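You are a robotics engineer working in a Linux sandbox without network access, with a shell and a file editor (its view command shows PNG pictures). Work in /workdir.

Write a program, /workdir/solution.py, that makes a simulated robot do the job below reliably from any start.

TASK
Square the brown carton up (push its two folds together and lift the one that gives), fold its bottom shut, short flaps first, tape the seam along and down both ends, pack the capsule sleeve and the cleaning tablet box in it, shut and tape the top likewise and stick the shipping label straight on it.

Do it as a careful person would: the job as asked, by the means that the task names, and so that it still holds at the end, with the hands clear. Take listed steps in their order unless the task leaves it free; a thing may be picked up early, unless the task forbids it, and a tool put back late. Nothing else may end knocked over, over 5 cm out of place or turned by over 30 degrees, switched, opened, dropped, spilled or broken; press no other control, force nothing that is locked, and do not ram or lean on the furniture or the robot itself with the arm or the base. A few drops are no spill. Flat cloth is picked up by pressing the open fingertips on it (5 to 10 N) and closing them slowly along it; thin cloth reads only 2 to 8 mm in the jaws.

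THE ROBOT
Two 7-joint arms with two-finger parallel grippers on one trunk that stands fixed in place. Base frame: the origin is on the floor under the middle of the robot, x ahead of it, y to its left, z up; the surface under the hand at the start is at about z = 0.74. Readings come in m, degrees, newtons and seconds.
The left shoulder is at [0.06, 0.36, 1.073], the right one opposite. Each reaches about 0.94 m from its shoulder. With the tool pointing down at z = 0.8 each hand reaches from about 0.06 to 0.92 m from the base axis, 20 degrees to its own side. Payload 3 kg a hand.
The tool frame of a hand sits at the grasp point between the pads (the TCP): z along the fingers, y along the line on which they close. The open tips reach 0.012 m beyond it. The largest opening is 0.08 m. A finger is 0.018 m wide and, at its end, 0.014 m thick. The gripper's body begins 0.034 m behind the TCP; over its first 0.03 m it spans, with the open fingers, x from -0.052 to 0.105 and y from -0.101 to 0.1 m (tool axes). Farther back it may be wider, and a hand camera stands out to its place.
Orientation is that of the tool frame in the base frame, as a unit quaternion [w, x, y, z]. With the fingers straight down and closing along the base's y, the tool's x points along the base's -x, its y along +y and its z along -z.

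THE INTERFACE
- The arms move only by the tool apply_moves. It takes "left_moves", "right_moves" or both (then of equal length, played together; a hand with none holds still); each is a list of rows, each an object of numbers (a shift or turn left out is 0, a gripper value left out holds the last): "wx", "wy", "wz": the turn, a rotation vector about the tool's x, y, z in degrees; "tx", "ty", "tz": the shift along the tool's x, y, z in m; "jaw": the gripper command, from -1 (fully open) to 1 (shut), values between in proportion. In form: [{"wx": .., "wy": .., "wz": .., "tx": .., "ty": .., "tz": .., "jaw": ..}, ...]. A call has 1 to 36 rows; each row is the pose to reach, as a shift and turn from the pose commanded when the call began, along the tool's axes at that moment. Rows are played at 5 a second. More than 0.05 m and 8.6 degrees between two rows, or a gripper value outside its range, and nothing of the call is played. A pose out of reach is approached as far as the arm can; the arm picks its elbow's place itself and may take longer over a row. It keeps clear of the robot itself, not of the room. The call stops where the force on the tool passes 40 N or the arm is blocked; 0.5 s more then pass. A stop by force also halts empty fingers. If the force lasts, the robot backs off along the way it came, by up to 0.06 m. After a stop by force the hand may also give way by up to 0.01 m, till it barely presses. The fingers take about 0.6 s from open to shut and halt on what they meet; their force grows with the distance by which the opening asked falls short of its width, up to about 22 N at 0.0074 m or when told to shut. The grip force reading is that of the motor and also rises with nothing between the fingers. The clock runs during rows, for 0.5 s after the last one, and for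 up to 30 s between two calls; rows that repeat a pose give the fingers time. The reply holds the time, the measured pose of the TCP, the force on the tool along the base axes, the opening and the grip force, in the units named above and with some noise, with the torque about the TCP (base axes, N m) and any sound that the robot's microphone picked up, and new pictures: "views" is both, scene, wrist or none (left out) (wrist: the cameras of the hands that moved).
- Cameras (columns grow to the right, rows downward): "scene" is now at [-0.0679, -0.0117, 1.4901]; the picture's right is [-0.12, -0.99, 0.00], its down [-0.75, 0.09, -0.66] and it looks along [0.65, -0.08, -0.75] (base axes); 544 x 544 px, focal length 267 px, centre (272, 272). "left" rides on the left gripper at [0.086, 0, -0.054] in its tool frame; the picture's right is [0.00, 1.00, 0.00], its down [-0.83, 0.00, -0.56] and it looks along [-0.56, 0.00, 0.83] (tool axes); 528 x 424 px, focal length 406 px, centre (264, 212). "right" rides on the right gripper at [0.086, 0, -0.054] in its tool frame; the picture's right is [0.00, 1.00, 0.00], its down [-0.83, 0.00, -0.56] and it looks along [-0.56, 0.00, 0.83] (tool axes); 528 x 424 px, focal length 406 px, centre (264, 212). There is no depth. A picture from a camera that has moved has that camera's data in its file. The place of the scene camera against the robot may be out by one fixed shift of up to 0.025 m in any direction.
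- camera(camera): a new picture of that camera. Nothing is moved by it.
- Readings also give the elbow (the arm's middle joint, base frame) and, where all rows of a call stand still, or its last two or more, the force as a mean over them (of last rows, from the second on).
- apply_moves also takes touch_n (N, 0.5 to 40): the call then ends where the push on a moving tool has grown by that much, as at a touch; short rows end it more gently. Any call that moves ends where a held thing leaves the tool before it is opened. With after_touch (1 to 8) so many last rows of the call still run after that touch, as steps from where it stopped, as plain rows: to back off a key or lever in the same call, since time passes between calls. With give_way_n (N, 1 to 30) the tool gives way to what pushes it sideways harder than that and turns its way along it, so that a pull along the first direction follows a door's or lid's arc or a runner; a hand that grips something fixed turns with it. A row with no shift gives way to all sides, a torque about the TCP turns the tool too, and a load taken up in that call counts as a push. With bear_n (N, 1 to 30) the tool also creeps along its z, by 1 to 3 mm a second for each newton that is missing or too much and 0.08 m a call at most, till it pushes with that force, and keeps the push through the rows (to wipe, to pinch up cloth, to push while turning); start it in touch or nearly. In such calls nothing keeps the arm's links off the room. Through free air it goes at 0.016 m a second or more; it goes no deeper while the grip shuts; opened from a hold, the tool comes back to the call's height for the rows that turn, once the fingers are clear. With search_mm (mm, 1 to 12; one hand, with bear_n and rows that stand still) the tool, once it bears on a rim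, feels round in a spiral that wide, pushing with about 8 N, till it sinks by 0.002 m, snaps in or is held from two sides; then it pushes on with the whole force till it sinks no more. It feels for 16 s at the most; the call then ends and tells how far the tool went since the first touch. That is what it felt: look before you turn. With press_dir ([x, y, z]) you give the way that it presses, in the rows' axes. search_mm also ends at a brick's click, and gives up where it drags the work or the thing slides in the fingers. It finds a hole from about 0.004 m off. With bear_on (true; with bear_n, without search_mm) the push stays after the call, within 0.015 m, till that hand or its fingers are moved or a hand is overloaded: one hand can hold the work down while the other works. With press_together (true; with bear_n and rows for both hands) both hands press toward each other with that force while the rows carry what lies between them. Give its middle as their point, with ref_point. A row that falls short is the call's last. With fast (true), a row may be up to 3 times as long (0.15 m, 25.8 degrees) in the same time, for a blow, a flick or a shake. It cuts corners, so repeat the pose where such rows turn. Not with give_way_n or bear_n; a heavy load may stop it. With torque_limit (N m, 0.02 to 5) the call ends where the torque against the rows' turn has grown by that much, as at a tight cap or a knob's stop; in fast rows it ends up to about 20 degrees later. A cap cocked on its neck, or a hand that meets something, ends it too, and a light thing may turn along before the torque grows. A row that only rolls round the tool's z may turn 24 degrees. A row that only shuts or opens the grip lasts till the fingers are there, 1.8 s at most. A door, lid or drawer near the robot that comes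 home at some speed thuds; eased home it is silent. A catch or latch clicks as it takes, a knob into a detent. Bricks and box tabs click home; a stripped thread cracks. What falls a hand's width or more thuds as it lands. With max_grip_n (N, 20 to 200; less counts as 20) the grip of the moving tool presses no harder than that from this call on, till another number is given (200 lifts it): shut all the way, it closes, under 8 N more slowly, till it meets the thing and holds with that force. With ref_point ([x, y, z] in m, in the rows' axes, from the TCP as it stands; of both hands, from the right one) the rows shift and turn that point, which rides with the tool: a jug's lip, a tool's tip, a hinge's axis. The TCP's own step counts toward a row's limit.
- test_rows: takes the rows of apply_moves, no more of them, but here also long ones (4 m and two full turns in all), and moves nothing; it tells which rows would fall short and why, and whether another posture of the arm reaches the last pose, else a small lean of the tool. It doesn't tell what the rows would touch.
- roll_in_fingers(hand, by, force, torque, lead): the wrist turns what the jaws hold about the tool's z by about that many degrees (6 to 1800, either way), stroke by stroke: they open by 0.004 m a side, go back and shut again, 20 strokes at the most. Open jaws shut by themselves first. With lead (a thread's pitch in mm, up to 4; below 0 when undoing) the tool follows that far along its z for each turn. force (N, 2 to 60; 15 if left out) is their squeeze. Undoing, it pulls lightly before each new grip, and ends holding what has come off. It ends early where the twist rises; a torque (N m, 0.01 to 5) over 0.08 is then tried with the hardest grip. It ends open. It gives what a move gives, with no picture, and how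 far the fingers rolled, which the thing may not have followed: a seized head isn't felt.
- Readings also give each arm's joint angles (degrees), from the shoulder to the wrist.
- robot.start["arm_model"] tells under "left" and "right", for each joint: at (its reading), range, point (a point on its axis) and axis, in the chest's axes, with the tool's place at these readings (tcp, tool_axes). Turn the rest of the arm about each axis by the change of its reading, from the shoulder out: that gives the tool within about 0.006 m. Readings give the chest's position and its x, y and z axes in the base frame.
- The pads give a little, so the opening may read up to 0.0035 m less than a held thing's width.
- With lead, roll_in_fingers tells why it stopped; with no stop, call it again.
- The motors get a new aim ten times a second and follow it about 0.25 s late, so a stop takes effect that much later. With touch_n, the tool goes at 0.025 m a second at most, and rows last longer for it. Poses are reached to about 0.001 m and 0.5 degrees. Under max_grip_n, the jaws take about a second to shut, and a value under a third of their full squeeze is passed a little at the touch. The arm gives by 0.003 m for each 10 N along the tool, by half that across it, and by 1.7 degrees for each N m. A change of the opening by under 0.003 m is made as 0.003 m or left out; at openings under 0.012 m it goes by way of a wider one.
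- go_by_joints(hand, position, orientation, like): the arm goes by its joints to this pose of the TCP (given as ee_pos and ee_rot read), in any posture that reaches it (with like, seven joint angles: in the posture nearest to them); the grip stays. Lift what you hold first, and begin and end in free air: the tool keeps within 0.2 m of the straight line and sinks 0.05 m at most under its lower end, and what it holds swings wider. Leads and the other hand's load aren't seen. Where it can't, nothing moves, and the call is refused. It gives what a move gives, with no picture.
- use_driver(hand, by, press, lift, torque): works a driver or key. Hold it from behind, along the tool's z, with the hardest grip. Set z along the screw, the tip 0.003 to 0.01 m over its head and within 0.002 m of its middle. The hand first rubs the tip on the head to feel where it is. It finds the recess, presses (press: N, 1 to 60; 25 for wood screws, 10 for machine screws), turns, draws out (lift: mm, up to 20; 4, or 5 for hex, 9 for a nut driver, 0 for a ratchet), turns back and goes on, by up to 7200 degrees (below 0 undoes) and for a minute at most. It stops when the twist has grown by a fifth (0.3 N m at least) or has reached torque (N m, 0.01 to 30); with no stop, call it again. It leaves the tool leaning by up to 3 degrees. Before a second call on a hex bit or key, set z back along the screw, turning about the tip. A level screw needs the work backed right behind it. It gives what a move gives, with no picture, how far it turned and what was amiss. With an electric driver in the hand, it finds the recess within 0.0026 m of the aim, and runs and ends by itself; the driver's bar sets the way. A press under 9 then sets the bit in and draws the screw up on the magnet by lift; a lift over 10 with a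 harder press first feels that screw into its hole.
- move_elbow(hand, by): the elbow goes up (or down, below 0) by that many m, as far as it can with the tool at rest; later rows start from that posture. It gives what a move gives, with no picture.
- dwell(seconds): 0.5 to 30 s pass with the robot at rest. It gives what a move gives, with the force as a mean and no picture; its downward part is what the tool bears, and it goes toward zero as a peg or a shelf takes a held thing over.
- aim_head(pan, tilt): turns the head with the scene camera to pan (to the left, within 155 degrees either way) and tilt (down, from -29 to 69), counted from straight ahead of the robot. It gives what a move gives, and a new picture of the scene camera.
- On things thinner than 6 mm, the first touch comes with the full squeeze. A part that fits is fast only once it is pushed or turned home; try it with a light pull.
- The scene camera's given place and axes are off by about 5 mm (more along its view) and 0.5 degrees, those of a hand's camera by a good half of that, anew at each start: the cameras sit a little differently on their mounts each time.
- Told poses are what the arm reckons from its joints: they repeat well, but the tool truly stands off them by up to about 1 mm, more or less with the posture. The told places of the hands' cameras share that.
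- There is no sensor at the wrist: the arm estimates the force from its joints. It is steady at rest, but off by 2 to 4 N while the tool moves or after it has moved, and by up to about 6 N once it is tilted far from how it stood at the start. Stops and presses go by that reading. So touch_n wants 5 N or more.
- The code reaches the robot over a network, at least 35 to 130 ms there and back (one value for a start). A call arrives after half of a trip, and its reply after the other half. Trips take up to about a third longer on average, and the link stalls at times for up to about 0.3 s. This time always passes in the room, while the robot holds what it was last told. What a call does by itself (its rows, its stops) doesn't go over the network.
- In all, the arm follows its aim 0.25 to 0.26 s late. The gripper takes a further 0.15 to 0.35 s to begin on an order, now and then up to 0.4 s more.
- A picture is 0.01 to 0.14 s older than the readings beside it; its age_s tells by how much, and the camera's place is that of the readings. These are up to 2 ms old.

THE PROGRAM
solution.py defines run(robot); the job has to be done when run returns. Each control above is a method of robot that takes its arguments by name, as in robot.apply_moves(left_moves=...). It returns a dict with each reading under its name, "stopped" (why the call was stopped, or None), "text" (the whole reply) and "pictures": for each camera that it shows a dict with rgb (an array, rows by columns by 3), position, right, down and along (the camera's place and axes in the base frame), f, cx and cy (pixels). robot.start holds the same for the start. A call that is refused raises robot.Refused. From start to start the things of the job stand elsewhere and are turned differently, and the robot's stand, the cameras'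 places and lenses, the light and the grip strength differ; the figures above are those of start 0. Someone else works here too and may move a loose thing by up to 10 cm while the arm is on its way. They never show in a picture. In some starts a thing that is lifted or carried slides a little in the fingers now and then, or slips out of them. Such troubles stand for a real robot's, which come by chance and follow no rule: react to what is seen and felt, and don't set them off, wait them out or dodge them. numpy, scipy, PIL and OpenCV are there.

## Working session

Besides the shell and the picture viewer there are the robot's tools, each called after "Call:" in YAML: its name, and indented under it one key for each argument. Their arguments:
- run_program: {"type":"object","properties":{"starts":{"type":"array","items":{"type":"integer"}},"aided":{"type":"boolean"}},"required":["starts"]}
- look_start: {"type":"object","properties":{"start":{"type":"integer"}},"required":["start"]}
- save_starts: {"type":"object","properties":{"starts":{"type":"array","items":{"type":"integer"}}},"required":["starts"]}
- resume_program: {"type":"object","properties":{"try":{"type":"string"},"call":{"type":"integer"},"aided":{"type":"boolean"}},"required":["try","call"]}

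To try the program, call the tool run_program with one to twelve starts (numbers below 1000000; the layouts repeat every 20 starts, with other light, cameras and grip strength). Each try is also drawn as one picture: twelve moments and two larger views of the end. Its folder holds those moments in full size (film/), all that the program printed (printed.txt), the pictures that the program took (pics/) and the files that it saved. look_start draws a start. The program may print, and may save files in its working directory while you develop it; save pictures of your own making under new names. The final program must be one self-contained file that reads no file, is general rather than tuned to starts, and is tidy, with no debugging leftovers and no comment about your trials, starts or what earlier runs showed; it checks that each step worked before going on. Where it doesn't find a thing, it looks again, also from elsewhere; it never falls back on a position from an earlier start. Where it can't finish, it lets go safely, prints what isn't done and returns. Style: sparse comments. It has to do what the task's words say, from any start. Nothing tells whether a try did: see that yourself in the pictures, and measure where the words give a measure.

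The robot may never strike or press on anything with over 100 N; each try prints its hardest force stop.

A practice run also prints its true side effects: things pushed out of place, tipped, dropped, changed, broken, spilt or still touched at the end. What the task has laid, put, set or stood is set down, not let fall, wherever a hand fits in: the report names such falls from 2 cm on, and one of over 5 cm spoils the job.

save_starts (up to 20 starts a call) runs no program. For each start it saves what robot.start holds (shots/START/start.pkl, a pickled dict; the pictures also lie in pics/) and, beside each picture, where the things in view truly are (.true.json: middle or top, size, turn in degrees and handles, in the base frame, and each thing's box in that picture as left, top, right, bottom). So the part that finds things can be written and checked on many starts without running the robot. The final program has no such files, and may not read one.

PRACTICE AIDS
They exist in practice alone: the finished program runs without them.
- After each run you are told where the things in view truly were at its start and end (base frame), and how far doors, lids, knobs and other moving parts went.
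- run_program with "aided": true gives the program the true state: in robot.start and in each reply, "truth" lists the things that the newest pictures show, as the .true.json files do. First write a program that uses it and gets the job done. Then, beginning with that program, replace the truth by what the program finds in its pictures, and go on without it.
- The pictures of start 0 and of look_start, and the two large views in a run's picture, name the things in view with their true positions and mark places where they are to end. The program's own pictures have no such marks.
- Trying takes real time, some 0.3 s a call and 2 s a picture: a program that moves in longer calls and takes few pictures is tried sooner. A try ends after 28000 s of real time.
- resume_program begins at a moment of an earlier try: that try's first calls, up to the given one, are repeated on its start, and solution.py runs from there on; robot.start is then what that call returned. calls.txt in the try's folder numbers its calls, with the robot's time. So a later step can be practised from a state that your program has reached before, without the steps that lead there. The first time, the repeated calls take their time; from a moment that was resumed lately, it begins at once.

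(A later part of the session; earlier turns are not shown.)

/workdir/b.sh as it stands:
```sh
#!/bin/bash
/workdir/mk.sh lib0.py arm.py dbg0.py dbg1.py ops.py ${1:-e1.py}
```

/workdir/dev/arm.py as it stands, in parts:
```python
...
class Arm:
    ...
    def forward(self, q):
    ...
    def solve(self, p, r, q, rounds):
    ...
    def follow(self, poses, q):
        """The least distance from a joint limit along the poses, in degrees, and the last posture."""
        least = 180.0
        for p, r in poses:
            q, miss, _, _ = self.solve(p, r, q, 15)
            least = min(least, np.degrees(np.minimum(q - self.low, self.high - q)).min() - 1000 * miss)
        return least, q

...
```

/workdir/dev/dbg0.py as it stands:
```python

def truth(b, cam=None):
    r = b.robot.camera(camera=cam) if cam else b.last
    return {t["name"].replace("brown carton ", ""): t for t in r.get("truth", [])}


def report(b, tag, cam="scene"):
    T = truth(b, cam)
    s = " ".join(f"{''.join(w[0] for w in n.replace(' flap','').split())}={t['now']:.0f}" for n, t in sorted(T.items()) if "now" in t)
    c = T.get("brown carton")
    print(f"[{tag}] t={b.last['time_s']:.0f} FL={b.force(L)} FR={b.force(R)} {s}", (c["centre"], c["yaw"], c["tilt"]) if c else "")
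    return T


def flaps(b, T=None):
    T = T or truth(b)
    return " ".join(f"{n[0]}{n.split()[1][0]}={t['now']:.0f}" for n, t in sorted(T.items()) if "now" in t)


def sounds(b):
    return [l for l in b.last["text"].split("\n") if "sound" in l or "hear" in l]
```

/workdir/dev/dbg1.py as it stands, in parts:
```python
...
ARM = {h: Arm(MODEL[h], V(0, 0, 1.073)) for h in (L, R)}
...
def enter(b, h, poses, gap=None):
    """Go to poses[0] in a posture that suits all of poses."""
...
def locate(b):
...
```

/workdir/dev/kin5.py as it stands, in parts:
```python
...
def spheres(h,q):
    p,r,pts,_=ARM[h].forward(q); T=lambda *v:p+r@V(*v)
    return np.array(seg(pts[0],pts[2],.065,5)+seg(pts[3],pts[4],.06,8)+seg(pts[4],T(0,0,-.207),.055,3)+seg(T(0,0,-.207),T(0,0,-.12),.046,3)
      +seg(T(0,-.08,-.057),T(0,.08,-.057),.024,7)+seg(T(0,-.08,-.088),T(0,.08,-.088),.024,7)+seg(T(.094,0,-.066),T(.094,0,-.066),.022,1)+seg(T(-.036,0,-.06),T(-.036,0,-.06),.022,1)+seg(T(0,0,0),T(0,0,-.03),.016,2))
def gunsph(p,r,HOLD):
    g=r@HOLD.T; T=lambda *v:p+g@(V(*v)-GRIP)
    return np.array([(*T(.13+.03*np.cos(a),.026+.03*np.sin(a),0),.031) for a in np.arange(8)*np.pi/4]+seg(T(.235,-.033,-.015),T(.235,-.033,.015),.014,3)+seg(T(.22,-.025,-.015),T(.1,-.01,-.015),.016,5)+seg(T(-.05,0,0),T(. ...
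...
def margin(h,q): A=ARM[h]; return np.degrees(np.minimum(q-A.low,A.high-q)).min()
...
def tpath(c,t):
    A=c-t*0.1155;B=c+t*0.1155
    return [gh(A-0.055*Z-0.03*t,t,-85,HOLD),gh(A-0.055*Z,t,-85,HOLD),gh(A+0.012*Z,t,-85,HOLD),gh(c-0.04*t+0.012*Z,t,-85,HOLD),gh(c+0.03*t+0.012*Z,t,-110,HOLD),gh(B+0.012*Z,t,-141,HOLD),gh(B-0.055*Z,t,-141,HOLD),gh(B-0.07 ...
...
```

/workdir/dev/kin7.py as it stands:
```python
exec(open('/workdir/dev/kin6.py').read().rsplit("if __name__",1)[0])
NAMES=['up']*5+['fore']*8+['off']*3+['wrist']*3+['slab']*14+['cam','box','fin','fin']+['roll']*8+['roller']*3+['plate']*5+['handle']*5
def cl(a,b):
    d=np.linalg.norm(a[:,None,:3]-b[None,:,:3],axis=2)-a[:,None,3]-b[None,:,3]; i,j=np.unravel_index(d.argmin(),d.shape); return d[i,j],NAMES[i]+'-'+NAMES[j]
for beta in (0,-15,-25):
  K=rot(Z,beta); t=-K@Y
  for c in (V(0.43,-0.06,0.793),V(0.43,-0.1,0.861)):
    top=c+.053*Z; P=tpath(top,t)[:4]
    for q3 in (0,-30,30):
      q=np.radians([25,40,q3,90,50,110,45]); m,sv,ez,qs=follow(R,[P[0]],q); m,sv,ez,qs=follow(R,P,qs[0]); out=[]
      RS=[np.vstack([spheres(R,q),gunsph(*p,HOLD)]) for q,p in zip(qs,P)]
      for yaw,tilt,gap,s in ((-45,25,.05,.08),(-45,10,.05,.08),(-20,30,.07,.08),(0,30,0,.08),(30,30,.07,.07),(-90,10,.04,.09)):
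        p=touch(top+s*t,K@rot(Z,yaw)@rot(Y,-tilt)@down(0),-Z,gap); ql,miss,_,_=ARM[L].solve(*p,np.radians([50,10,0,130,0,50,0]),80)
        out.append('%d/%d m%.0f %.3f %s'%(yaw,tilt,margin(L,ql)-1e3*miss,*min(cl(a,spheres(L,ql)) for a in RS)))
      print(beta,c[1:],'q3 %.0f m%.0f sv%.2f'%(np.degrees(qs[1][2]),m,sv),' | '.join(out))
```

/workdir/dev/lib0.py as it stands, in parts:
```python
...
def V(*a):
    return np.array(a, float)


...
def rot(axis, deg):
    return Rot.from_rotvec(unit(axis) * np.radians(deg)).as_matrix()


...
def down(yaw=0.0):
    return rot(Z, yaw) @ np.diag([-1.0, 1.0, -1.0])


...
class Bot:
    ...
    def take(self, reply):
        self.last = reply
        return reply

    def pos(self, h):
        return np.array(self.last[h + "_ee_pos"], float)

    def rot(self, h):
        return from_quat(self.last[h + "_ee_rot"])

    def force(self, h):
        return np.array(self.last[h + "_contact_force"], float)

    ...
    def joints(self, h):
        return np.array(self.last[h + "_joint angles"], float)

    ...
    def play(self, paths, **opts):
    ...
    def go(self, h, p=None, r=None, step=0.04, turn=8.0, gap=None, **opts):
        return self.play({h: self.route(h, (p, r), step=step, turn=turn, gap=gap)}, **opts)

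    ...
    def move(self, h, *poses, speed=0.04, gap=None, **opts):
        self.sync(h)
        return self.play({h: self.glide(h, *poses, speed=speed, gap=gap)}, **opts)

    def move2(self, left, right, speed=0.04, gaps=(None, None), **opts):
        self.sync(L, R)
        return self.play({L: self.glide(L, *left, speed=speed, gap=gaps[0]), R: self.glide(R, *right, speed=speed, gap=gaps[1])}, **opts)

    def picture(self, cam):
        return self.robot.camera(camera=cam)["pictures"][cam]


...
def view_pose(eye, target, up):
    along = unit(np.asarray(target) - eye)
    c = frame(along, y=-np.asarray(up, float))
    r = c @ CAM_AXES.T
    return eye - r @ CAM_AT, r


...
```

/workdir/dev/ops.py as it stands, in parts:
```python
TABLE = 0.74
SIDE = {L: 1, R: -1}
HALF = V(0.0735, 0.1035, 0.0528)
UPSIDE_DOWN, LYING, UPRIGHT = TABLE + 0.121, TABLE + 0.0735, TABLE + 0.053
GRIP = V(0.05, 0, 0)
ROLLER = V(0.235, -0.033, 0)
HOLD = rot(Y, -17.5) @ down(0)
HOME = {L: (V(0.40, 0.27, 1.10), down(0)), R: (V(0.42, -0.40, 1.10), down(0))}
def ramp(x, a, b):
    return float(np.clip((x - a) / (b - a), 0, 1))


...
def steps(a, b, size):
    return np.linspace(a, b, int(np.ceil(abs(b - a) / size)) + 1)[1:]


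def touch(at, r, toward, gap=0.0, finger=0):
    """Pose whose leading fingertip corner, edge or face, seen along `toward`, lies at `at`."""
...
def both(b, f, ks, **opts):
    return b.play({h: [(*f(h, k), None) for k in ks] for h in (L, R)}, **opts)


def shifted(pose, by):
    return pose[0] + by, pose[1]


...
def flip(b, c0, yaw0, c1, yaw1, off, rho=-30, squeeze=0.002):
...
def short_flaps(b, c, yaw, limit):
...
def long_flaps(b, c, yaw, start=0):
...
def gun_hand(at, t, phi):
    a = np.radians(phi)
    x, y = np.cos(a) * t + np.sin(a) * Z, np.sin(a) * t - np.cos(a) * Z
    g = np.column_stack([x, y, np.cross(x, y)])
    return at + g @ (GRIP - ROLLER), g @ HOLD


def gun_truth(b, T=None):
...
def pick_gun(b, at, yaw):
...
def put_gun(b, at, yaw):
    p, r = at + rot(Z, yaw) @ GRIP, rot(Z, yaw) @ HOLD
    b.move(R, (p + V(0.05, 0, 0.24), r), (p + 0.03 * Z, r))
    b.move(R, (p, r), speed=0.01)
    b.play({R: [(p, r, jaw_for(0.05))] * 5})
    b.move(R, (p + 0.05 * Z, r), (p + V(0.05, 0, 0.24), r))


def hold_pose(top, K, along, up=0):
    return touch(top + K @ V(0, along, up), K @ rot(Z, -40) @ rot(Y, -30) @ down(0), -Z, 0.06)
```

```bash
cd /workdir/dev
cat >> ops.py <<'EOF'


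def square_poses(fold, yaw, a, push=0.0, press=0.003):
    """Both hands when the end walls have risen by a degrees; fold is the left fold, on the table."""
    K, s = rot(Z, yaw), np.radians(a)
    shift = -0.06 * ramp(a, 30, 75)
    tilt = 7 + 23 * ramp(a, 30, 70)
    r = K @ rot(X, -tilt) @ down(-90)
    guard = max(0, 0.012 - 0.08 / np.tan(np.radians(np.clip(a, 1, 105)))) + 0.1 * ramp(a, 105, 130)
    up = 0.001 + 0.018 * np.sin(np.radians(tilt)) + 0.003 * ramp(a, 15, 30) + 0.12 * ramp(a, 105, 130)
    left = fold + K @ V(0, shift + guard, up) - r @ V(-0.009, 0, 0.012), r
    tilt = 10 - 5 * ramp(a, 55, 85) - 5 * ramp(a, 100, 120)
    r = K @ rot(X, tilt) @ down(0)
    along = -0.2 - 0.14 * np.cos(s) + shift + push + (0.002 - push) * ramp(a, 5, 30)
    up = 0.0031 + 0.14 * np.sin(s) + (0.004 - 0.046 * np.sin(np.radians(tilt)) - press) * ramp(a, 70, 95)
    return {L: left, R: (fold + K @ V(0, along, up) - r @ V(0, -0.023, 0.012), r)}


def square(b, fold, yaw):
    K = rot(Z, yaw)
    def state(tag):
        T = truth(b)
        print(tag, "%.1f" % (180 - (T.get("back wall") or {}).get("now", 0)), (b.force(L) - f[L]).round(), (b.force(R) - f[R]).round(), (T.get("front bottom flap") or {}).get("pivot"))
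    start = square_poses(fold, yaw, 2)
    out = {h: shifted(start[h], K @ V(0, SIDE[h] * 0.012, 0)) for h in (L, R)}
    for h, gap in ((L, 0), (R, 0.046)):
        enter(b, h, [shifted(out[h], 0.1 * Z), out[h]] + [square_poses(fold, yaw, a)[h] for a in (45, 90)], gap=gap)
    b.move2([shifted(out[L], 0.012 * Z)], [shifted(out[R], 0.012 * Z)], gaps=(0, 0.046))
    b.move2([out[L]], [out[R]], speed=0.005)
    f = {h: b.force(h) for h in (L, R)}
    b.go(L, *start[L], step=0.004)
    for push in steps(-0.003, 0.03, 0.003):
        b.go(R, *square_poses(fold, yaw, 2, push)[R], step=0.004)
        if (b.force(R) - f[R]) @ K @ Y < -18:
            break
    state(push)
    last = 2
    for a in (20, 45, 70, 82, 92, 105, 120, 131):
        both(b, lambda h, k: square_poses(fold, yaw, k, push)[h], steps(last, a, 4))
        last = a
        state(a)
    b.take(b.robot.dwell(seconds=25))
    b.play({R: [(*square_poses(fold, yaw, a, push, 0.001)[R], None) for a in steps(131, 92, 4)]})
    state("back")
    b.go(R, b.cmd[R][0] + K @ V(0, -0.012, 0.008), step=0.002)
    b.move(R, shifted(b.cmd[R], K @ V(0, -0.03, 0.1)))
    state("free")
EOF
cat > e1.py <<'EOF'

def run(robot):
    b = Bot(robot)
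    square(b, V(0.445, 0.05, TABLE), 0)
    T = report(b, "")
    c = V(*T["brown carton"]["centre"][:2], LYING)
    flip(b, c, T["brown carton"]["yaw"] + 90, V(0.43, -0.09, UPSIDE_DOWN), -12, V(-0.015, 0, 0.02))
    xy, yaw = locate(b)
    short_flaps(b, V(*xy, UPSIDE_DOWN), yaw, 152)
    xy, yaw = locate(b)
    b.move(L, HOME[L])
    long_flaps(b, V(*xy, UPSIDE_DOWN), yaw)
    b.move(L, (V(0.3, 0.15, 1.1), None), HOME[L])
    pick_gun(b, V(0.42, -0.459, 0.769), 10)
    xy, yaw = locate(b)
    K = rot(Z, yaw)
    t = -K @ Y
    top = V(*xy, UPSIDE_DOWN + HALF[2])
    A, B = top - HALF[1] * t, top + HALF[1] * t
    def gun(at, phi=-85):
        return gun_hand(at, t, phi)
    r = K @ rot(Y, 40) @ HOLD
    b.move(R, (top + K @ V(-0.04, -0.15, 0.22), r), (top + K @ V(-0.04, 0.13, 0.22), r), gun(A - 0.045 * t + 0.03 * Z), gun(A - 0.035 * t - 0.05 * Z))
    print("gun ready", b.joints(R), gun_truth(b), b.pos(R) - b.cmd[R][0])
    away = shifted(hold_pose(top, K, -0.06, 0.07), K @ V(-0.1, 0, 0))
    enter(b, L, [shifted(away, K @ V(0, 0.25, 0.03)), away, hold_pose(top, K, -0.06)], gap=0.06)
    b.move(L, away, hold_pose(top, K, -0.06, 0.06), gap=0.06)
    f = b.force(L)
    for up in (0.03, 0.01, 0.003, 0, -0.002):
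        b.go(L, *hold_pose(top, K, -0.06, up), step=0.004)
        print(up, (b.force(L) - f).round(), flaps(b), b.pos(L) - b.cmd[L][0])
    print(b.joints(L), b.joints(R))
    locate(b)
EOF
../b.sh
```

```text
ok
```

Call:
run_program:
  starts: [14]
  aided: true

```text
start 14: the program ran to its end; ended at 212 s after 72 calls; force stops 0; side effects: order carton back bottom is still touched; order carton front bottom is still touched; tape gun is still touched; picture: runs/047_start14/film.png
truly, at the start (base frame, m): capsule sleeve middle [0.65, -0.02, 0.76], turned -87.0 degrees; brown carton inside top [0.4, -0.05, 0.813], turned -90.0 degrees; cleaning tablet box middle [0.61, -0.207, 0.757], turned 77.0 degrees; shipping label middle [0.595, 0.21, 0.815], turned -90.0 degrees; long dark post middle [0.615, 0.405, 0.832], turned -90.0 degrees; label feeder middle [0.621, 0.21, 0.777], turned -90.0 degrees; long dark post middle [0.615, 0.455, 0.832], turned -90.0 degrees; short pale post middle [0.615, 0.505, 0.818], turned -90.0 degrees; brown carton back top flap middle [0.531, -0.19, 0.751], turned to 0.0 degrees (shut 90.0, open 0.0); post rack middle [0.615, 0.48, 0.758], turned -90.0 degrees; brown carton back wall middle [0.445, -0.19, 0.751], turned to 178.0 degrees (shut 90.0, open 0.0); short pale post middle [0.615, 0.555, 0.818], turned -90.0 degrees; red tape gun middle [0.509, -0.426, 0.769], turned 10.0 degrees; brown carton back bottom flap middle [0.359, -0.19, 0.751], turned to 0.0 degrees (shut 90.0, open 0.0); brown carton front top flap middle [0.531, -0.05, 0.742], turned to 0.0 degrees (shut 90.0, open 0.0); brown carton left top flap middle [0.527, -0.02, 0.748], turned to 0.0 degrees (shut 90.0, open 0.0)
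truly, at the end (base frame, m): brown carton middle [0.357, -0.074, 0.861], turned -101.0 degrees; capsule sleeve middle [0.65, -0.02, 0.76], turned -87.0 degrees; brown carton inside top [0.427, -0.088, 0.906], turned -101.0 degrees; shipping label middle [0.595, 0.21, 0.815], turned -90.0 degrees; brown carton back bottom flap middle [0.462, -0.099, 0.913], turned to 88.6 degrees (shut 90.0, open 0.0); red tape gun middle [0.468, 0.107, 1.0], turned -111.0 degrees; brown carton front bottom flap middle [0.392, -0.081, 0.913], turned to 89.0 degrees (shut 90.0, open 0.0); brown carton front top flap middle [0.359, -0.074, 0.775], turned to 2.7 degrees (shut 90.0, open 0.0); label feeder middle [0.621, 0.21, 0.777], turned -90.0 degrees; long dark post middle [0.615, 0.405, 0.832], turned -90.0 degrees; leaflet middle [0.819, -0.12, 0.873], turned -90.0 degrees; long dark post middle [0.615, 0.455, 0.832], turned -90.0 degrees
truly, parts that move: brown carton back top flap turns from 90 (shut) to 0 (open) degrees: 0 at the start, 0 to 1.4 on the way, 0.5 at the end; brown carton back wall turns from 90 (shut) to 0 (open) degrees: 178 at the start, 46.7 to 178 on the way, 91.8 at the end; brown carton back bottom flap turns from 90 (shut) to 0 (open) degrees: 0 at the start, 0 to 89.5 on the way, 88.6 at the end; brown carton front top flap turns from 90 (shut) to 0 (open) degrees: 0 at the start, 0 to 2.9 on the way, 2.7 at the end; brown carton left top flap turns from 90 (shut) to 0 (open) degrees: 0 at the start, 0 to 0 on the way, -0 at the end; brown carton left wall turns from 90 (shut) to 0 (open) degrees: 2 at the start, 2 to 133.3 on the way, 88.2 at the end; brown carton left bottom flap turns from 90 (shut) to 0 (open) degrees: 0 at the start, 0 to 150.6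 on the way, 91.3 at the end; brown carton front bottom flap turns from 90 (shut) to 0 (open) degrees: 0 at the start, 0 to 89.1 on the way, 89 at the end
3, 0.742]
back 94.5 [ 1.  0. -2.] [-3.  2. 13.] [0.395, -0.117, 0.742]
free 89.8 [2. 0. 0.] [-1.  0. -2.] [0.395, -0.117, 0.742]
[] t=62 FL=[-1.6  1.7  0.5] FR=[-0.7 -0.7  1.4] bb=0 bt=0 bw=90 fb=0 ft=0 lb=-0 lt=-0 lw=90 rb=0 ([0.445, -0.117, 0.742], -90.0, 0)
enter left joints 23 > 7 19 [ 29.  -6.   1. 151. 101.  47.  11.]
enter right rows 16 16
squeezed [ 0.  3. -2.] [ 1. -6. -1.] ('left', array([ 0.446, -0.016,  0.814]), array([ 1.  , -0.01,  0.  ]), 0)
turned [2. 3. 1.] [ 1. -5. -2.] ('left', array([0.451, 0.01 , 0.896]), array([ 0.  , -0.01, -1.  ]), 90)
down [-0.  1.  3.] [ 0. -7.  4.] ('left', array([0.45 , 0.009, 0.861]), array([ 0.,  0., -1.]), 90)
locate [ 0.4295 -0.0905  0.908 ] -11.6 bb=0 bt=0 bw=91 fb=0 ft=0 lb=-0 lt=-0 lw=89 rb=0
enter left rows 20 32
enter right rows 5 4
short [ 0. -5.  3.] [-0.  4.  3.] bb=0 bt=1 bw=90 fb=0 ft=1 lb=148 lt=-0 lw=90 rb=150
locate [ 0.4295 -0.0905  0.908 ] -11.6 bb=0 bt=1 bw=91 fb=0 ft=1 lb=91 lt=-0 lw=89 rb=92
enter right joints 51 > 49 10 [  20.   16.    1.   99.   15.   92. -150.]
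enter left joints 26 > 29 20 [ 56. -14.   8. 143. -36.  38.  78.]
long 25 [-3. -1.  5.] [ 4. -2.  3.] bb=22 bt=1 bw=91 fb=22 ft=1 lb=91 lt=-0 lw=89 rb=92
long 35 [-3. -1.  4.] [ 5. -3.  5.] bb=32 bt=1 bw=91 fb=32 ft=1 lb=91 lt=-0 lw=89 rb=92
long 60 [-6. -1.  4.] [ 4. -4.  3.] bb=57 bt=1 bw=91 fb=58 ft=1 lb=91 lt=-0 lw=89 rb=92
long 92 [-2. -2.  9.] [ 3. -3.  6.] bb=89 bt=1 bw=91 fb=89 ft=0 lb=91 lt=-0 lw=89 rb=92
enter right rows 22 18
grip 0.022 [  -7.4   23.6    4.2  140.8  111.6    2.5 -125. ] sag -0.4 yaw 0.3 handle [-50.   1.  -1.]
locate [ 0.4295 -0.0905  0.908 ] -11.6 bb=53 bw=92 fb=52 lb=91 lw=88 rb=92
gun ready [  8.3  53.2  40.2  66.9  27.3 112.9  64.7] sag 0.8 yaw 0.7 handle [-49.  -0.  -0.] [-0.0006 -0.      0.0013]
enter left joints 5 > 6 6 [ 39. -34.   0. 169.  21.  17. -31.]
0.03 [ 2. -1.  4.] bb=60 bt=1 bw=92 fb=60 ft=1 lb=91 lt=-0 lw=88 rb=92 [-0.0001  0.0001  0.0009]
0.01 [1. 0. 7.] bb=76 bt=0 bw=92 fb=78 ft=3 lb=91 lt=-0 lw=88 rb=92 [ 0.0005 -0.0002  0.0022]
0.003 [ 0. -2.  7.] bb=84 bt=0 bw=92 fb=84 ft=3 lb=91 lt=-0 lw=88 rb=92 [ 0.0006 -0.0005  0.0028]
0 [0. 1. 9.] bb=86 bt=0 bw=92 fb=87 ft=3 lb=91 lt=-0 lw=88 rb=92 [ 0.0005 -0.0005  0.0035]
-0.002 [0. 0. 9.] bb=88 bt=0 bw=92 fb=89 ft=3 lb=91 lt=-0 lw=88 rb=92 [ 0.0005 -0.0004  0.0033]
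[ 23.7  20.7  26.2 126.3 -53.8   7.7  46.2] [  8.3  53.2  40.2  66.9  27.3 113.   64.7]
locate [ 0.427 -0.09   0.912] -12.9 bb=88 bt=0 bw=92 fb=89 ft=3 lb=91 lt=-0 lw=88 rb=92
```

```bash
cd /workdir/dev; cat > e1.py <<'EOF'

def run(robot):
    b = Bot(robot)
    b.cmd[L] = shifted(b.cmd[L], -0.0033 * Z)
    K = rot(Z, -11.8)
    t = -K @ Y
    top = V(0.428, -0.09, UPSIDE_DOWN + HALF[2])
    A, B = top - HALF[1] * t, top + HALF[1] * t
    def gun(at, phi=-85):
        return (*gun_hand(at, t, phi), None)
    def st(tag):
        T = truth(b)
        g = b.rot(R) @ HOLD.T
        roller = b.pos(R) + g @ (ROLLER - GRIP) - top
        print(tag, (K.T @ (b.force(R) - f0)).round(), "%.2f" % ((np.array(b.last["right_ft_torque"]) - m0) @ K @ X), (K.T @ roller * 1000).round(1), flaps(b)[:6], (T.get("back bottom flap") or {}).get("pivot"), gun_truth(b), sounds(b))
    b.go(R, *gun(A - 0.022 * t - 0.05 * Z)[:2], step=0.005)
    f0, m0 = b.force(R), np.array(b.last["right_ft_torque"])
    for o in (0.016, 0.013, 0.010, 0.008, 0.006):
        b.go(R, *gun(A - o * t - 0.05 * Z)[:2], step=0.002)
        st(o)
    b.play({R: [gun(A - o * t + z * Z) for z in steps(-0.05, 0, 0.005)]})
    st("up")
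    b.play({R: [gun(A - o * np.cos(a) * t + 0.009 * np.sin(a) * Z) for a in np.radians(steps(0, 90, 15))] + [gun(A + s * t + 0.009 * Z) for s in steps(0, 0.035, 0.005)]})
    st("on top")
    b.go(L, *hold_pose(top, K, -0.06, 0.02), step=0.005)
    st("left up")
    wait = shifted(hold_pose(top, K, -0.02, 0.05), K @ V(-0.11, 0, 0))
    b.move(L, shifted(hold_pose(top, K, -0.06, 0.04), K @ V(-0.06, 0, 0)), wait)
    print(b.joints(L))
    for s0, s1 in ((0.035, 0.1), (0.1, 0.15), (0.15, 0.2)):
        b.play({R: [gun(A + s * t + 0.009 * Z, np.interp(s, (0.04, 0.19), (-85, -141))) for s in steps(s0, s1, 0.006)]})
        st(s1)
    b.move(L, hold_pose(top, K, 0.05, 0.04), hold_pose(top, K, 0.05, 0.008))
    b.go(L, *hold_pose(top, K, 0.05, -0.003), step=0.004)
    print(b.joints(L), b.joints(R), b.force(L))
    b.play({R: [gun(B + 0.009 * np.cos(a) * Z + o * np.sin(a) * t, -141) for a in np.radians(steps(-15, 90, 15))]})
    st("edge")
    for z0, z1 in ((0, -0.025), (-0.025, -0.052)):
        b.play({R: [gun(B + o * t + z * Z, -141) for z in steps(z0, z1, 0.005)]})
        st(z1)
    b.go(R, *gun(B + 0.016 * t - 0.052 * Z, -141)[:2], step=0.004)
    st("off")
    b.go(R, *gun(B + 0.018 * t - 0.075 * Z, -141)[:2], step=0.004)
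    st("lower")
    for phi in (-135, -130, -125, -120, -115, -110):
        b.go(R, *gun(B + 0.018 * t - 0.075 * Z, phi)[:2], step=0.004, turn=2.5)
        st(phi)
        if "snap" in b.last["text"]:
            break
    b.move(R, gun(B + 0.05 * t - 0.06 * Z, phi)[:2], gun(B + 0.06 * t + 0.05 * Z, -100)[:2], speed=0.02)
    st("away")
    b.move(L, hold_pose(top, K, 0.05, 0.05), HOME[L])
    put_gun(b, V(0.42, -0.459, 0.769), 10)
    enter(b, R, [view_pose(B + 0.15 * t + 0.08 * Z, B - 0.02 * Z, Z)])
    b.picture(R)
    enter(b, L, [view_pose(A - 0.15 * t + 0.08 * Z, A - 0.02 * Z, Z)])
    b.picture(L)
EOF
../b.sh
```

```text
ok
```

Call:
resume_program:
  try: "047_start14"
  call: 72
  aided: true

```text
start 14: the program ran to its end; ended at 284 s after 36 calls; force stops 1, the hardest at 40 N; side effects: order carton is still touched; order carton back is still touched; picture: runs/048_start14/film.png
truly, at the start (base frame, m): capsule sleeve middle [0.65, -0.02, 0.76], turned -87.0 degrees; brown carton inside top [0.4, -0.05, 0.813], turned -90.0 degrees; cleaning tablet box middle [0.61, -0.207, 0.757], turned 77.0 degrees; shipping label middle [0.595, 0.21, 0.815], turned -90.0 degrees; long dark post middle [0.615, 0.405, 0.832], turned -90.0 degrees; label feeder middle [0.621, 0.21, 0.777], turned -90.0 degrees; long dark post middle [0.615, 0.455, 0.832], turned -90.0 degrees; short pale post middle [0.615, 0.505, 0.818], turned -90.0 degrees; brown carton back top flap middle [0.531, -0.19, 0.751], turned to 0.0 degrees (shut 90.0, open 0.0); post rack middle [0.615, 0.48, 0.758], turned -90.0 degrees; brown carton back wall middle [0.445, -0.19, 0.751], turned to 178.0 degrees (shut 90.0, open 0.0); short pale post middle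 [0.615, 0.555, 0.818], turned -90.0 degrees; red tape gun middle [0.509, -0.426, 0.769], turned 10.0 degrees; brown carton back bottom flap middle [0.359, -0.19, 0.751], turned to 0.0 degrees (shut 90.0, open 0.0); brown carton front top flap middle [0.531, -0.05, 0.742], turned to 0.0 degrees (shut 90.0, open 0.0); brown carton left top flap middle [0.527, -0.02, 0.748], turned to 0.0 degrees (shut 90.0, open 0.0)
truly, at the end (base frame, m): brown carton middle [0.164, -0.365, 0.816], turned -92.0 degrees; capsule sleeve middle [0.65, -0.02, 0.76], turned -87.0 degrees; cleaning tablet box middle [0.61, -0.207, 0.757], turned 77.0 degrees; shipping label middle [0.595, 0.21, 0.815], turned -90.0 degrees; brown carton back wall middle [0.294, -0.378, 0.876], turned to 92.8 degrees (shut 90.0, open 0.0); brown carton back top flap middle [0.329, -0.378, 0.797], turned to 1.4 degrees (shut 90.0, open 0.0); brown carton left wall middle [0.233, -0.27, 0.848], turned to 87.2 degrees (shut 90.0, open 0.0); brown carton back bottom flap middle [0.238, -0.377, 0.93], turned to 52.6 degrees (shut 90.0, open 0.0); brown carton left bottom flap middle [0.211, -0.305, 0.888], turned to 91.1 degrees (shut 90.0, open 0.0); brown carton left top flap middle [0.267, -0.27, 0.773], turned to 0.5 degrees (shut 90.0, open 0.0); label feeder middle [0.621, 0.21, 0.777], turned -90.0 degrees; red tape gun middle [0.512, -0.426, 0.769], turned 10.0 degrees; brown carton front bottom flap middle [0.159, -0.366, 0.894], turned to 51.5 degrees (shut 90.0, open 0.0); brown carton right top flap middle [0.259, -0.473, 0.769], turned to 0.1 degrees (shut 90.0, open 0.0); brown carton front top flap middle [0.2, -0.365, 0.738], turned to 0.4 degrees (shut 90.0, open 0.0); long dark post middle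 [0.615, 0.405, 0.832], turned -90.0 degrees
truly, parts that move: brown carton back top flap turns from 90 (shut) to 0 (open) degrees: 0 at the start, -0.1 to 1.9 on the way, 1.4 at the end; brown carton back wall turns from 90 (shut) to 0 (open) degrees: 178 at the start, 46.7 to 178 on the way, 92.8 at the end; brown carton back bottom flap turns from 90 (shut) to 0 (open) degrees: 0 at the start, 0 to 89.9 on the way, 52.6 at the end; brown carton front top flap turns from 90 (shut) to 0 (open) degrees: 0 at the start, 0 to 2.9 on the way, 0.4 at the end; brown carton left top flap turns from 90 (shut) to 0 (open) degrees: 0 at the start, 0 to 0.5 on the way, 0.5 at the end; brown carton left wall turns from 90 (shut) to 0 (open) degrees: 2 at the start, 2 to 133.3 on the way, 87.2 at the end; brown carton left bottom flap turns from 90 (shut) to 0 (open) degrees: 0 at the start, 0 to 150.6 on the way, 91.1 at the end; brown carton front bottom flap turns from 90 (shut) to 0 (open) degrees: 0 at the start, 0 to 90 on the way, 51.5 at the end
.5 handle [-49.  -1.   0.] ['heard: rip']
up [0. 2. 3.] 0.68 [ -0.1 113.4  -0.1] bb=89  [0.497, -0.107, 0.912] sag 0.9 yaw 0.5 handle [-49.  -0.   0.] []
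on top [ 7. 20.  6.] 0.88 [ 2.3 81.3 11. ] bb=90  [0.494, -0.112, 0.912] sag 0.3 yaw 6.3 handle [-48.  -5.  -1.] ['heard: snap, rip']
left up [1. 4. 8.] 0.35 [ 0.2 72.7 11.2] bb=68  [0.492, -0.12, 0.912] sag -0.4 yaw 6.3 handle [-48.  -5.  -2.] ['heard: rip']
[ 20.1  -4.5  38.2 150.7 -16.7   3.1  23.7]
0.1 [-0.  1.  5.] 0.19 [0.1 5.  9.6] bb=53  [0.416, -0.199, 0.912] sag 0.4 yaw -0.0 handle [-48.   0.  -0.] []
0.15 [ 1. -1.  6.] 0.18 [  0.2 -43.8  10.4] bb=48  [0.4, -0.239, 0.912] sag 1.0 yaw -0.3 handle [-47.   0.  -0.] []
0.2 [-1.  1.  5.] 0.46 [ -0.7 -95.3   9.6] bb=43  [0.389, -0.291, 0.912] sag 0.2 yaw 0.1 handle [-47.  -0.  -1.] []
[ 25.4  10.   20.9 145.    1.7  -4.2  -8.4] [-42.6  12.1  37.9 121.   22.2 123.2 -28.3] [-2.6  1.8 -1.1]
edge [ 1. -3. 10.] 1.14 [  -1.  -106.5    3.5] bb=42  [0.387, -0.299, 0.913] sag 0.5 yaw 2.8 handle [-47.  -2.  -1.] []
-0.025 [-1. -1.  5.] 0.03 [  -1.  -110.2  -26.3] bb=64  [0.384, -0.35, 0.912] sag 0.0 yaw 0.0 handle [-47.   0.  -1.] []
-0.052 [-1.  2.  6.] 0.17 [  -1.1 -108.7  -52. ] bb=83  [0.386, -0.365, 0.912] sag 0.0 yaw 0.1 handle [-47.  -0.  -1.] []
off [-0.  1.  4.] 0.24 [  -0.7 -118.7  -51.8] bb=83  [0.383, -0.376, 0.912] sag 0.2 yaw 0.3 handle [-46.   0.  -0.] []
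lower [ 0. -0.  2.] -0.31 [  -0.3 -122.3  -76.6] bb=53  [0.263, -0.425, 0.927] sag 0.1 yaw 0.1 handle [-47.  -0.  -1.] []
-135 [-1. -2.  2.] -0.19 [  -0.9 -120.6  -75. ] bb=53  [0.266, -0.421, 0.923] sag 0.1 yaw 0.0 handle [-47.   0.  -0.] []
-130 [-1. -0.  1.] -0.28 [  -0.3 -120.3  -75.3] bb=53  [0.266, -0.421, 0.923] sag 0.1 yaw 0.4 handle [-47.  -0.  -1.] []
-125 [ 0. -0.  0.] -0.17 [  -0.8 -120.6  -75.5] bb=53  [0.266, -0.421, 0.923] sag -0.1 yaw 0.0 handle [-47.   1.  -1.] []
-120 [-1. -2.  1.] -0.26 [  -0.6 -120.7  -75.4] bb=53  [0.266, -0.421, 0.923] sag 0.5 yaw 0.1 handle [-47.  -0.  -1.] []
-115 [ 0. -2.  1.] -0.06 [   0.2 -120.2  -74.8] bb=53  [0.266, -0.421, 0.922] sag 0.4 yaw -0.1 handle [-47.   1.  -1.] []
-110 [-1.  0.  1.] -0.24 [  -0.2 -120.1  -75. ] bb=53  [0.266, -0.421, 0.922] sag 0.4 yaw 0.2 handle [-47.  -0.  -1.] []
away [-0. -1.  1.] -0.10 [   0.5 -163.9   50.1] bb=53  [0.266, -0.421, 0.922] sag 0.2 yaw 0.5 handle [-47.  -0.  -1.] []
enter right rows 17 17
STOP stopped in row 20 (right hand): the force on the tool passed its limit at 40 N (the readin
enter left rows 25 40
```

```bash
cd /workdir; cat runs/048_start14/printed.txt | cut -c1-200 | head -16; ls runs/048_start14/pics
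```

```text
0.016 [-2.  0.  0.] -0.16 [  0.5 119.5 -49.4] bb=89  [0.497, -0.107, 0.912] sag 0.6 yaw 0.1 handle [-49.  -0.  -1.] []
0.013 [-1. -0.  1.] -0.20 [  0.5 117.2 -49.6] bb=89  [0.497, -0.107, 0.912] sag 1.2 yaw 0.1 handle [-49.   0.  -0.] []
0.01 [-1.  2.  2.] 0.24 [  0.2 115.8 -50.8] bb=89  [0.497, -0.107, 0.912] sag 0.8 yaw 0.2 handle [-49.  -1.  -0.] []
0.008 [-1.  3.  2.] 0.49 [  0.  115.7 -50.5] bb=89  [0.497, -0.107, 0.912] sag 0.8 yaw -0.2 handle [-49.   0.  -1.] []
0.006 [0. 4. 2.] 0.59 [ -0.4 115.  -50.5] bb=89  [0.497, -0.107, 0.912] sag 1.0 yaw 0.5 handle [-49.  -1.   0.] ['heard: rip']
up [0. 2. 3.] 0.68 [ -0.1 113.4  -0.1] bb=89  [0.497, -0.107, 0.912] sag 0.9 yaw 0.5 handle [-49.  -0.   0.] []
on top [ 7. 20.  6.] 0.88 [ 2.3 81.3 11. ] bb=90  [0.494, -0.112, 0.912] sag 0.3 yaw 6.3 handle [-48.  -5.  -1.] ['heard: snap, rip']
left up [1. 4. 8.] 0.35 [ 0.2 72.7 11.2] bb=68  [0.492, -0.12, 0.912] sag -0.4 yaw 6.3 handle [-48.  -5.  -2.] ['heard: rip']
[ 20.1  -4.5  38.2 150.7 -16.7   3.1  23.7]
0.1 [-0.  1.  5.] 0.19 [0.1 5.  9.6] bb=53  [0.416, -0.199, 0.912] sag 0.4 yaw -0.0 handle [-48.   0.  -0.] []
0.15 [ 1. -1.  6.] 0.18 [  0.2 -43.8  10.4] bb=48  [0.4, -0.239, 0.912] sag 1.0 yaw -0.3 handle [-47.   0.  -0.] []
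0.2 [-1.  1.  5.] 0.46 [ -0.7 -95.3   9.6] bb=43  [0.389, -0.291, 0.912] sag 0.2 yaw 0.1 handle [-47.  -0.  -1.] []
[ 25.4  10.   20.9 145.    1.7  -4.2  -8.4] [-42.6  12.1  37.9 121.   22.2 123.2 -28.3] [-2.6  1.8 -1.1]
edge [ 1. -3. 10.] 1.14 [  -1.  -106.5    3.5] bb=42  [0.387, -0.299, 0.913] sag 0.5 yaw 2.8 handle [-47.  -2.  -1.] []
-0.025 [-1. -1.  5.] 0.03 [  -1.  -110.2  -26.3] bb=64  [0.384, -0.35, 0.912] sag 0.0 yaw 0.0 handle [-47.   0.  -1.] []
-0.052 [-1.  2.  6.] 0.17 [  -1.1 -108.7  -52. ] bb=83  [0.386, -0.365, 0.912] sag 0.0 yaw 0.1 handle [-47.  -0.  -1.] []
094_scene.json
094_scene.png
132_right.json
132_right.png
135_left.json
135_left.png
```

```bash
cd /workdir/dev; python3 - <<'EOF'
s=open('e1.py').read()
s=s.replace('''    b.play({R: [gun(A - o * np.cos(a) * t + 0.009 * np.sin(a) * Z) for a in np.radians(steps(0, 90, 15))] + [gun(A + s * t + 0.009 * Z) for s in steps(0, 0.035, 0.005)]})
    st("on top")
''','''    b.play({R: [gun(A - o * np.cos(a) * t + 0.013 * np.sin(a) * Z) for a in np.radians(steps(0, 90, 15))] + [gun(A + s * t + np.interp(s, (0.004, 0.014), (0.013, 0.009)) * Z) for s in steps(0, 0.014, 0.003)]})
    st("edge")
    b.play({R: [gun(A + s * t + 0.009 * Z) for s in steps(0.014, 0.04, 0.005)]})
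    st("on top")
    if "snap" in b.last["text"] or abs((b.force(R) - f0) @ t) > 8:
        return
''').replace("((0.035, 0.1)","((0.04, 0.1)").replace("for o in (0.016, 0.013, 0.010, 0.008, 0.006):","for o in (0.010, 0.006):").replace("    enter(b, R, [view_pose(B","    b.move(R, (b.pos(R) + 0.05 * Z, None))\n    enter(b, R, [view_pose(B").replace("0.15 * t + 0.08 * Z","0.17 * t + 0.14 * Z")
open('e1.py','w').write(s)
EOF
../b.sh
```

```text
ok
```

Call:
resume_program:
  try: "047_start14"
  call: 72
  aided: true

```text
start 14: the program ran to its end; ended at 224 s after 6 calls; force stops 0; side effects: order carton back bottom is still touched; order carton front bottom is still touched; tape gun is still touched; picture: runs/049_start14/film.png
truly, at the start (base frame, m): capsule sleeve middle [0.65, -0.02, 0.76], turned -87.0 degrees; brown carton inside top [0.4, -0.05, 0.813], turned -90.0 degrees; cleaning tablet box middle [0.61, -0.207, 0.757], turned 77.0 degrees; shipping label middle [0.595, 0.21, 0.815], turned -90.0 degrees; long dark post middle [0.615, 0.405, 0.832], turned -90.0 degrees; label feeder middle [0.621, 0.21, 0.777], turned -90.0 degrees; long dark post middle [0.615, 0.455, 0.832], turned -90.0 degrees; short pale post middle [0.615, 0.505, 0.818], turned -90.0 degrees; brown carton back top flap middle [0.531, -0.19, 0.751], turned to 0.0 degrees (shut 90.0, open 0.0); post rack middle [0.615, 0.48, 0.758], turned -90.0 degrees; brown carton back wall middle [0.445, -0.19, 0.751], turned to 178.0 degrees (shut 90.0, open 0.0); short pale post middle [0.615, 0.555, 0.818], turned -90.0 degrees; red tape gun middle [0.509, -0.426, 0.769], turned 10.0 degrees; brown carton back bottom flap middle [0.359, -0.19, 0.751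], turned to 0.0 degrees (shut 90.0, open 0.0); brown carton front top flap middle [0.531, -0.05, 0.742], turned to 0.0 degrees (shut 90.0, open 0.0); brown carton left top flap middle [0.527, -0.02, 0.748], turned to 0.0 degrees (shut 90.0, open 0.0)
truly, at the end (base frame, m): brown carton middle [0.357, -0.074, 0.861], turned -102.0 degrees; brown carton inside top [0.427, -0.089, 0.906], turned -102.0 degrees; red tape gun middle [0.461, 0.039, 1.063], turned -95.0 degrees; brown carton back bottom flap middle [0.462, -0.1, 0.912], turned to 90.3 degrees (shut 90.0, open 0.0); brown carton front bottom flap middle [0.392, -0.081, 0.912], turned to 90.4 degrees (shut 90.0, open 0.0); brown carton front top flap middle [0.359, -0.074, 0.775], turned to 3.1 degrees (shut 90.0, open 0.0); leaflet middle [0.819, -0.12, 0.873], turned -90.0 degrees; label feeder middle [0.621, 0.21, 0.777], turned -90.0 degrees
truly, parts that move: brown carton back top flap turns from 90 (shut) to 0 (open) degrees: 0 at the start, 0 to 0 on the way, 0 at the end; brown carton back wall turns from 90 (shut) to 0 (open) degrees: 178 at the start, 178 to 178 on the way, 178 at the end; brown carton back bottom flap turns from 90 (shut) to 0 (open) degrees: 0 at the start, 0 to 90.4 on the way, 90.3 at the end; brown carton front top flap turns from 90 (shut) to 0 (open) degrees: 0 at the start, 0 to 3.1 on the way, 3.1 at the end; brown carton left top flap turns from 90 (shut) to 0 (open) degrees: 0 at the start, 0 to 0 on the way, 0 at the end; brown carton front bottom flap turns from 90 (shut) to 0 (open) degrees: 89 at the start, 89 to 90.4 on the way, 90.4 at the end
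0.01 [0. 1. 1.] 0.27 [ -0.1 115.8 -50.4] bb=89  [0.497, -0.107, 0.912] sag 1.3 yaw 0.2 handle [-49.   0.  -0.] []
0.006 [-1.  4.  1.] 0.56 [  0.1 114.7 -50.4] bb=89  [0.497, -0.107, 0.912] sag 1.0 yaw 0.6 handle [-49.  -1.  -0.] []
up [-1.  3.  2.] 0.26 [  0.3 113.5   0. ] bb=89  [0.497, -0.107, 0.912] sag 1.0 yaw 0.9 handle [-49.  -1.  -0.] []
edge [-0.  1. 13.] -0.25 [ 0.7 89.1 12.9] bb=90  [0.497, -0.107, 0.912] sag 0.7 yaw -0.1 handle [-48.   0.   0.] ['heard: rip']
on top [15. 23. 13.] 0.29 [ 7.2 72.8 12.8] bb=90  [0.497, -0.107, 0.912] sag -0.1 yaw 0.5 handle [-49.  -0.  -1.] ['heard: rip']
```

```bash
cd /workdir; cat runs/049_start14/printed.txt | cut -c1-200 | head -10; ls runs/049_start14/pics
```

```text
0.01 [0. 1. 1.] 0.27 [ -0.1 115.8 -50.4] bb=89  [0.497, -0.107, 0.912] sag 1.3 yaw 0.2 handle [-49.   0.  -0.] []
0.006 [-1.  4.  1.] 0.56 [  0.1 114.7 -50.4] bb=89  [0.497, -0.107, 0.912] sag 1.0 yaw 0.6 handle [-49.  -1.  -0.] []
up [-1.  3.  2.] 0.26 [  0.3 113.5   0. ] bb=89  [0.497, -0.107, 0.912] sag 1.0 yaw 0.9 handle [-49.  -1.  -0.] []
edge [-0.  1. 13.] -0.25 [ 0.7 89.1 12.9] bb=90  [0.497, -0.107, 0.912] sag 0.7 yaw -0.1 handle [-48.   0.   0.] ['heard: rip']
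on top [15. 23. 13.] 0.29 [ 7.2 72.8 12.8] bb=90  [0.497, -0.107, 0.912] sag -0.1 yaw 0.5 handle [-49.  -0.  -1.] ['heard: rip']
095_scene.json
095_scene.png
```

View /workdir/runs/049_start14/pics/095_scene.png

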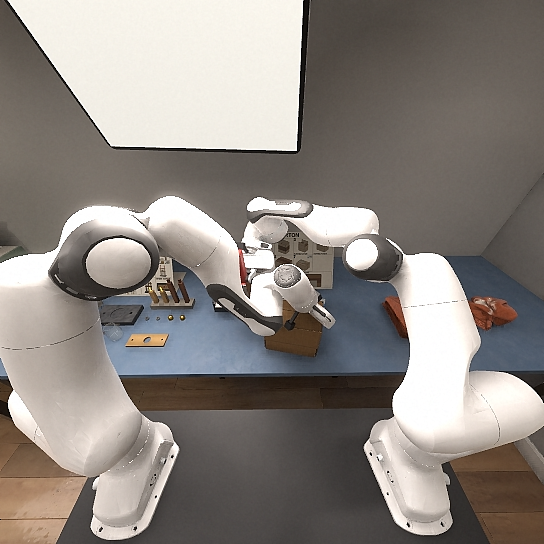

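```bash
cd /workdir; ls runs/049_start14/film; cd dev; cat > /tmp/k.py <<'EOF'
exec(open('/workdir/dev/kin7.py').read().split("for beta")[0])
ql=np.radians([ 23.7,20.7,26.2,126.3,-53.8,7.7,46.2]); q=np.radians([8.3,53.2,40.2,66.9,27.3,113.,64.7])
K=rot(Z,-11.8);t=-K@Y;top=V(.428,-.09,.914);A=top-.1035*t
for s,z in ((-.01,-.05),(-.01,0),(0.014,.012),(.03,.012),(.04,.012)):
    p=gh(A+s*t+z*Z,t,-85,HOLD); q,miss,pts,_=ARM[R].solve(*p,q,60)
    print(s,cl(np.vstack([spheres(R,q),gunsph(*p,HOLD)]),spheres(L,ql)),pts[3],pts[4])
print(ARM[L].forward(ql)[2])
EOF
python3 /tmp/k.py
```

```text
00_212s.png
01_212s.png
02_212s.png
03_212s.png
04_212s.png
05_212s.png
06_224s.png
07_224s.png
08_224s.png
09_224s.png
10_224s.png
11_224s.png
-0.01 (np.float64(0.034183868095813405), 'handle-fore') [ 0.3346 -0.2843  1.2328] [ 0.6283 -0.0359  1.1536]
-0.01 (np.float64(0.016427887248805964), 'plate-fore') [ 0.3274 -0.286   1.2454] [ 0.6292 -0.0391  1.1988]
0.014 (np.float64(-0.0013605183978129542), 'plate-fore') [ 0.3179 -0.3018  1.2649] [ 0.6239 -0.0612  1.213 ]
0.03 (np.float64(-0.007855498859276472), 'plate-fore') [ 0.3119 -0.311   1.2751] [ 0.6202 -0.0753  1.2152]
0.04 (np.float64(-0.01024240690695978), 'plate-fore') [ 0.3079 -0.3164  1.2812] [ 0.6178 -0.0841  1.2164]
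[[ 0.06    0.36    1.073 ]
 [ 0.06    0.36    1.073 ]
 [ 0.1623  0.3151  1.3686]
 [ 0.211   0.2539  1.3424]
 [ 0.3707  0.011   1.0783]
 [ 0.3707  0.011   1.0783]
 [ 0.3872 -0.1119  1.0165]]
```

```bash
cd /workdir/dev; cat > kin8.py <<'EOF'
exec(open('/workdir/dev/kin7.py').read().split("for beta")[0])
def fix3(h,p,r,q,q3):
    q=np.radians(q)
    for _ in range(12):
        q[2]=np.radians(q3); q,miss,_,_=ARM[h].solve(p,r,q,20)
    return q,miss
for beta in (-12,-20):
  K=rot(Z,beta); t=-K@Y; cases=[]
  for c in (V(0.43,-0.05,0.793),V(0.43,-0.14,0.793),V(0.43,-0.09,0.861)):
    top=c+.053*Z; P=tpath(top,t)[:3]+[gh(top-.068*t+.012*Z,t,-85,HOLD)]
    q,_=fix3(R,*P[0],[25,40,10,90,50,110,45],25); m,sv,ez,qs=follow(R,P,q)
    cases.append((top,[np.vstack([spheres(R,q),gunsph(*p,HOLD)]) for q,p in zip(qs,P)]))
  res=[]
  for yaw in (-35,-25,25,35):
   for tilt in (20,28,36):
    for s in (.055,.07):
     for q3 in (-40,-20,0,20):
      ms=[];cs=[]
      for top,RS in cases:
        p=touch(top+s*t,K@rot(Z,yaw)@rot(Y,-tilt)@down(0),-Z,.08); ql,miss=fix3(L,*p,[50,10,0,130,0,50,0],q3)
        ms.append(margin(L,ql)-1e3*miss); S=spheres(L,ql); cs.append(min(cl(a,S) for a in RS))
      res.append((min(min(cs)[0],min(ms)/400),yaw,tilt,s,q3,min(ms),min(cs),np.degrees(ql).round()))
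  print('beta',beta)
  for r in sorted(res,key=lambda r:-r[0])[:9]: print('  yaw %d tilt %d s %.3f q3 %d m %.0f'%r[1:6],'%.3f %s'%r[6],r[7])
EOF
python3 kin8.py
```

```text
beta -12
  yaw -35 tilt 36 s 0.070 q3 -20 m 14 0.028 plate-slab [ 77.  20. -22. 132.  -7.  -7.  19.]
  yaw -35 tilt 36 s 0.070 q3 0 m 14 0.028 plate-slab [ 76.  20. -23. 132. -18.  -7.  29.]
  yaw -35 tilt 36 s 0.070 q3 20 m 12 0.028 plate-slab [ 92.  24. -28. 125.  63.  -2. -41.]
  yaw -25 tilt 36 s 0.070 q3 -40 m 17 0.026 plate-slab [ 91.  23. -39. 130. -25.  -3.  48.]
  yaw -35 tilt 28 s 0.055 q3 -20 m 26 0.022 roll-slab [ 74.  18. -18. 131.   6.   5.   5.]
  yaw -35 tilt 28 s 0.055 q3 0 m 26 0.020 plate-fore [ 53.  17.  -1. 130. -23.   6.  27.]
  yaw -35 tilt 28 s 0.070 q3 0 m 27 0.020 fore-off [ 54.  18.  -1. 128. -24.   7.  29.]
  yaw -35 tilt 28 s 0.070 q3 -40 m 28 0.020 fore-off [ 95.  24. -36. 126.  36.   9. -17.]
  yaw -35 tilt 28 s 0.070 q3 -20 m 27 0.020 fore-off [ 75.  19. -19. 128.   5.   6.   7.]
beta -20
  yaw -35 tilt 28 s 0.070 q3 0 m 26 0.037 roll-slab [ 56.  17.  -0. 130.  -4.   4.   5.]
  yaw -35 tilt 28 s 0.070 q3 -20 m 26 0.037 roll-slab [ 77.  19. -18. 129.  26.   6. -19.]
  yaw -25 tilt 28 s 0.070 q3 -40 m 27 0.033 plate-slab [ 95.  22. -35. 129.  28.   7.  -7.]
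  yaw -25 tilt 28 s 0.070 q3 -20 m 27 0.033 plate-slab [ 75.  18. -19. 130.  -4.   5.  17.]
  yaw -25 tilt 28 s 0.070 q3 0 m 27 0.033 plate-slab [ 54.  17.  -1. 128. -30.   7.  37.]
  yaw 25 tilt 36 s 0.070 q3 -40 m 11 0.043 fore-off [ 99.  25. -40. 120. -36.  31.  98.]
  yaw -35 tilt 36 s 0.070 q3 -20 m 12 0.028 plate-slab [ 59.  18.  -5. 134. -11.  -8.  11.]
  yaw -35 tilt 36 s 0.070 q3 20 m 12 0.028 plate-slab [ 60.  19.   0. 133.  25.  -8. -20.]
  yaw -35 tilt 36 s 0.070 q3 0 m 13 0.028 plate-slab [ 59.  18.  -3. 134.  -0.  -8.   2.]
```

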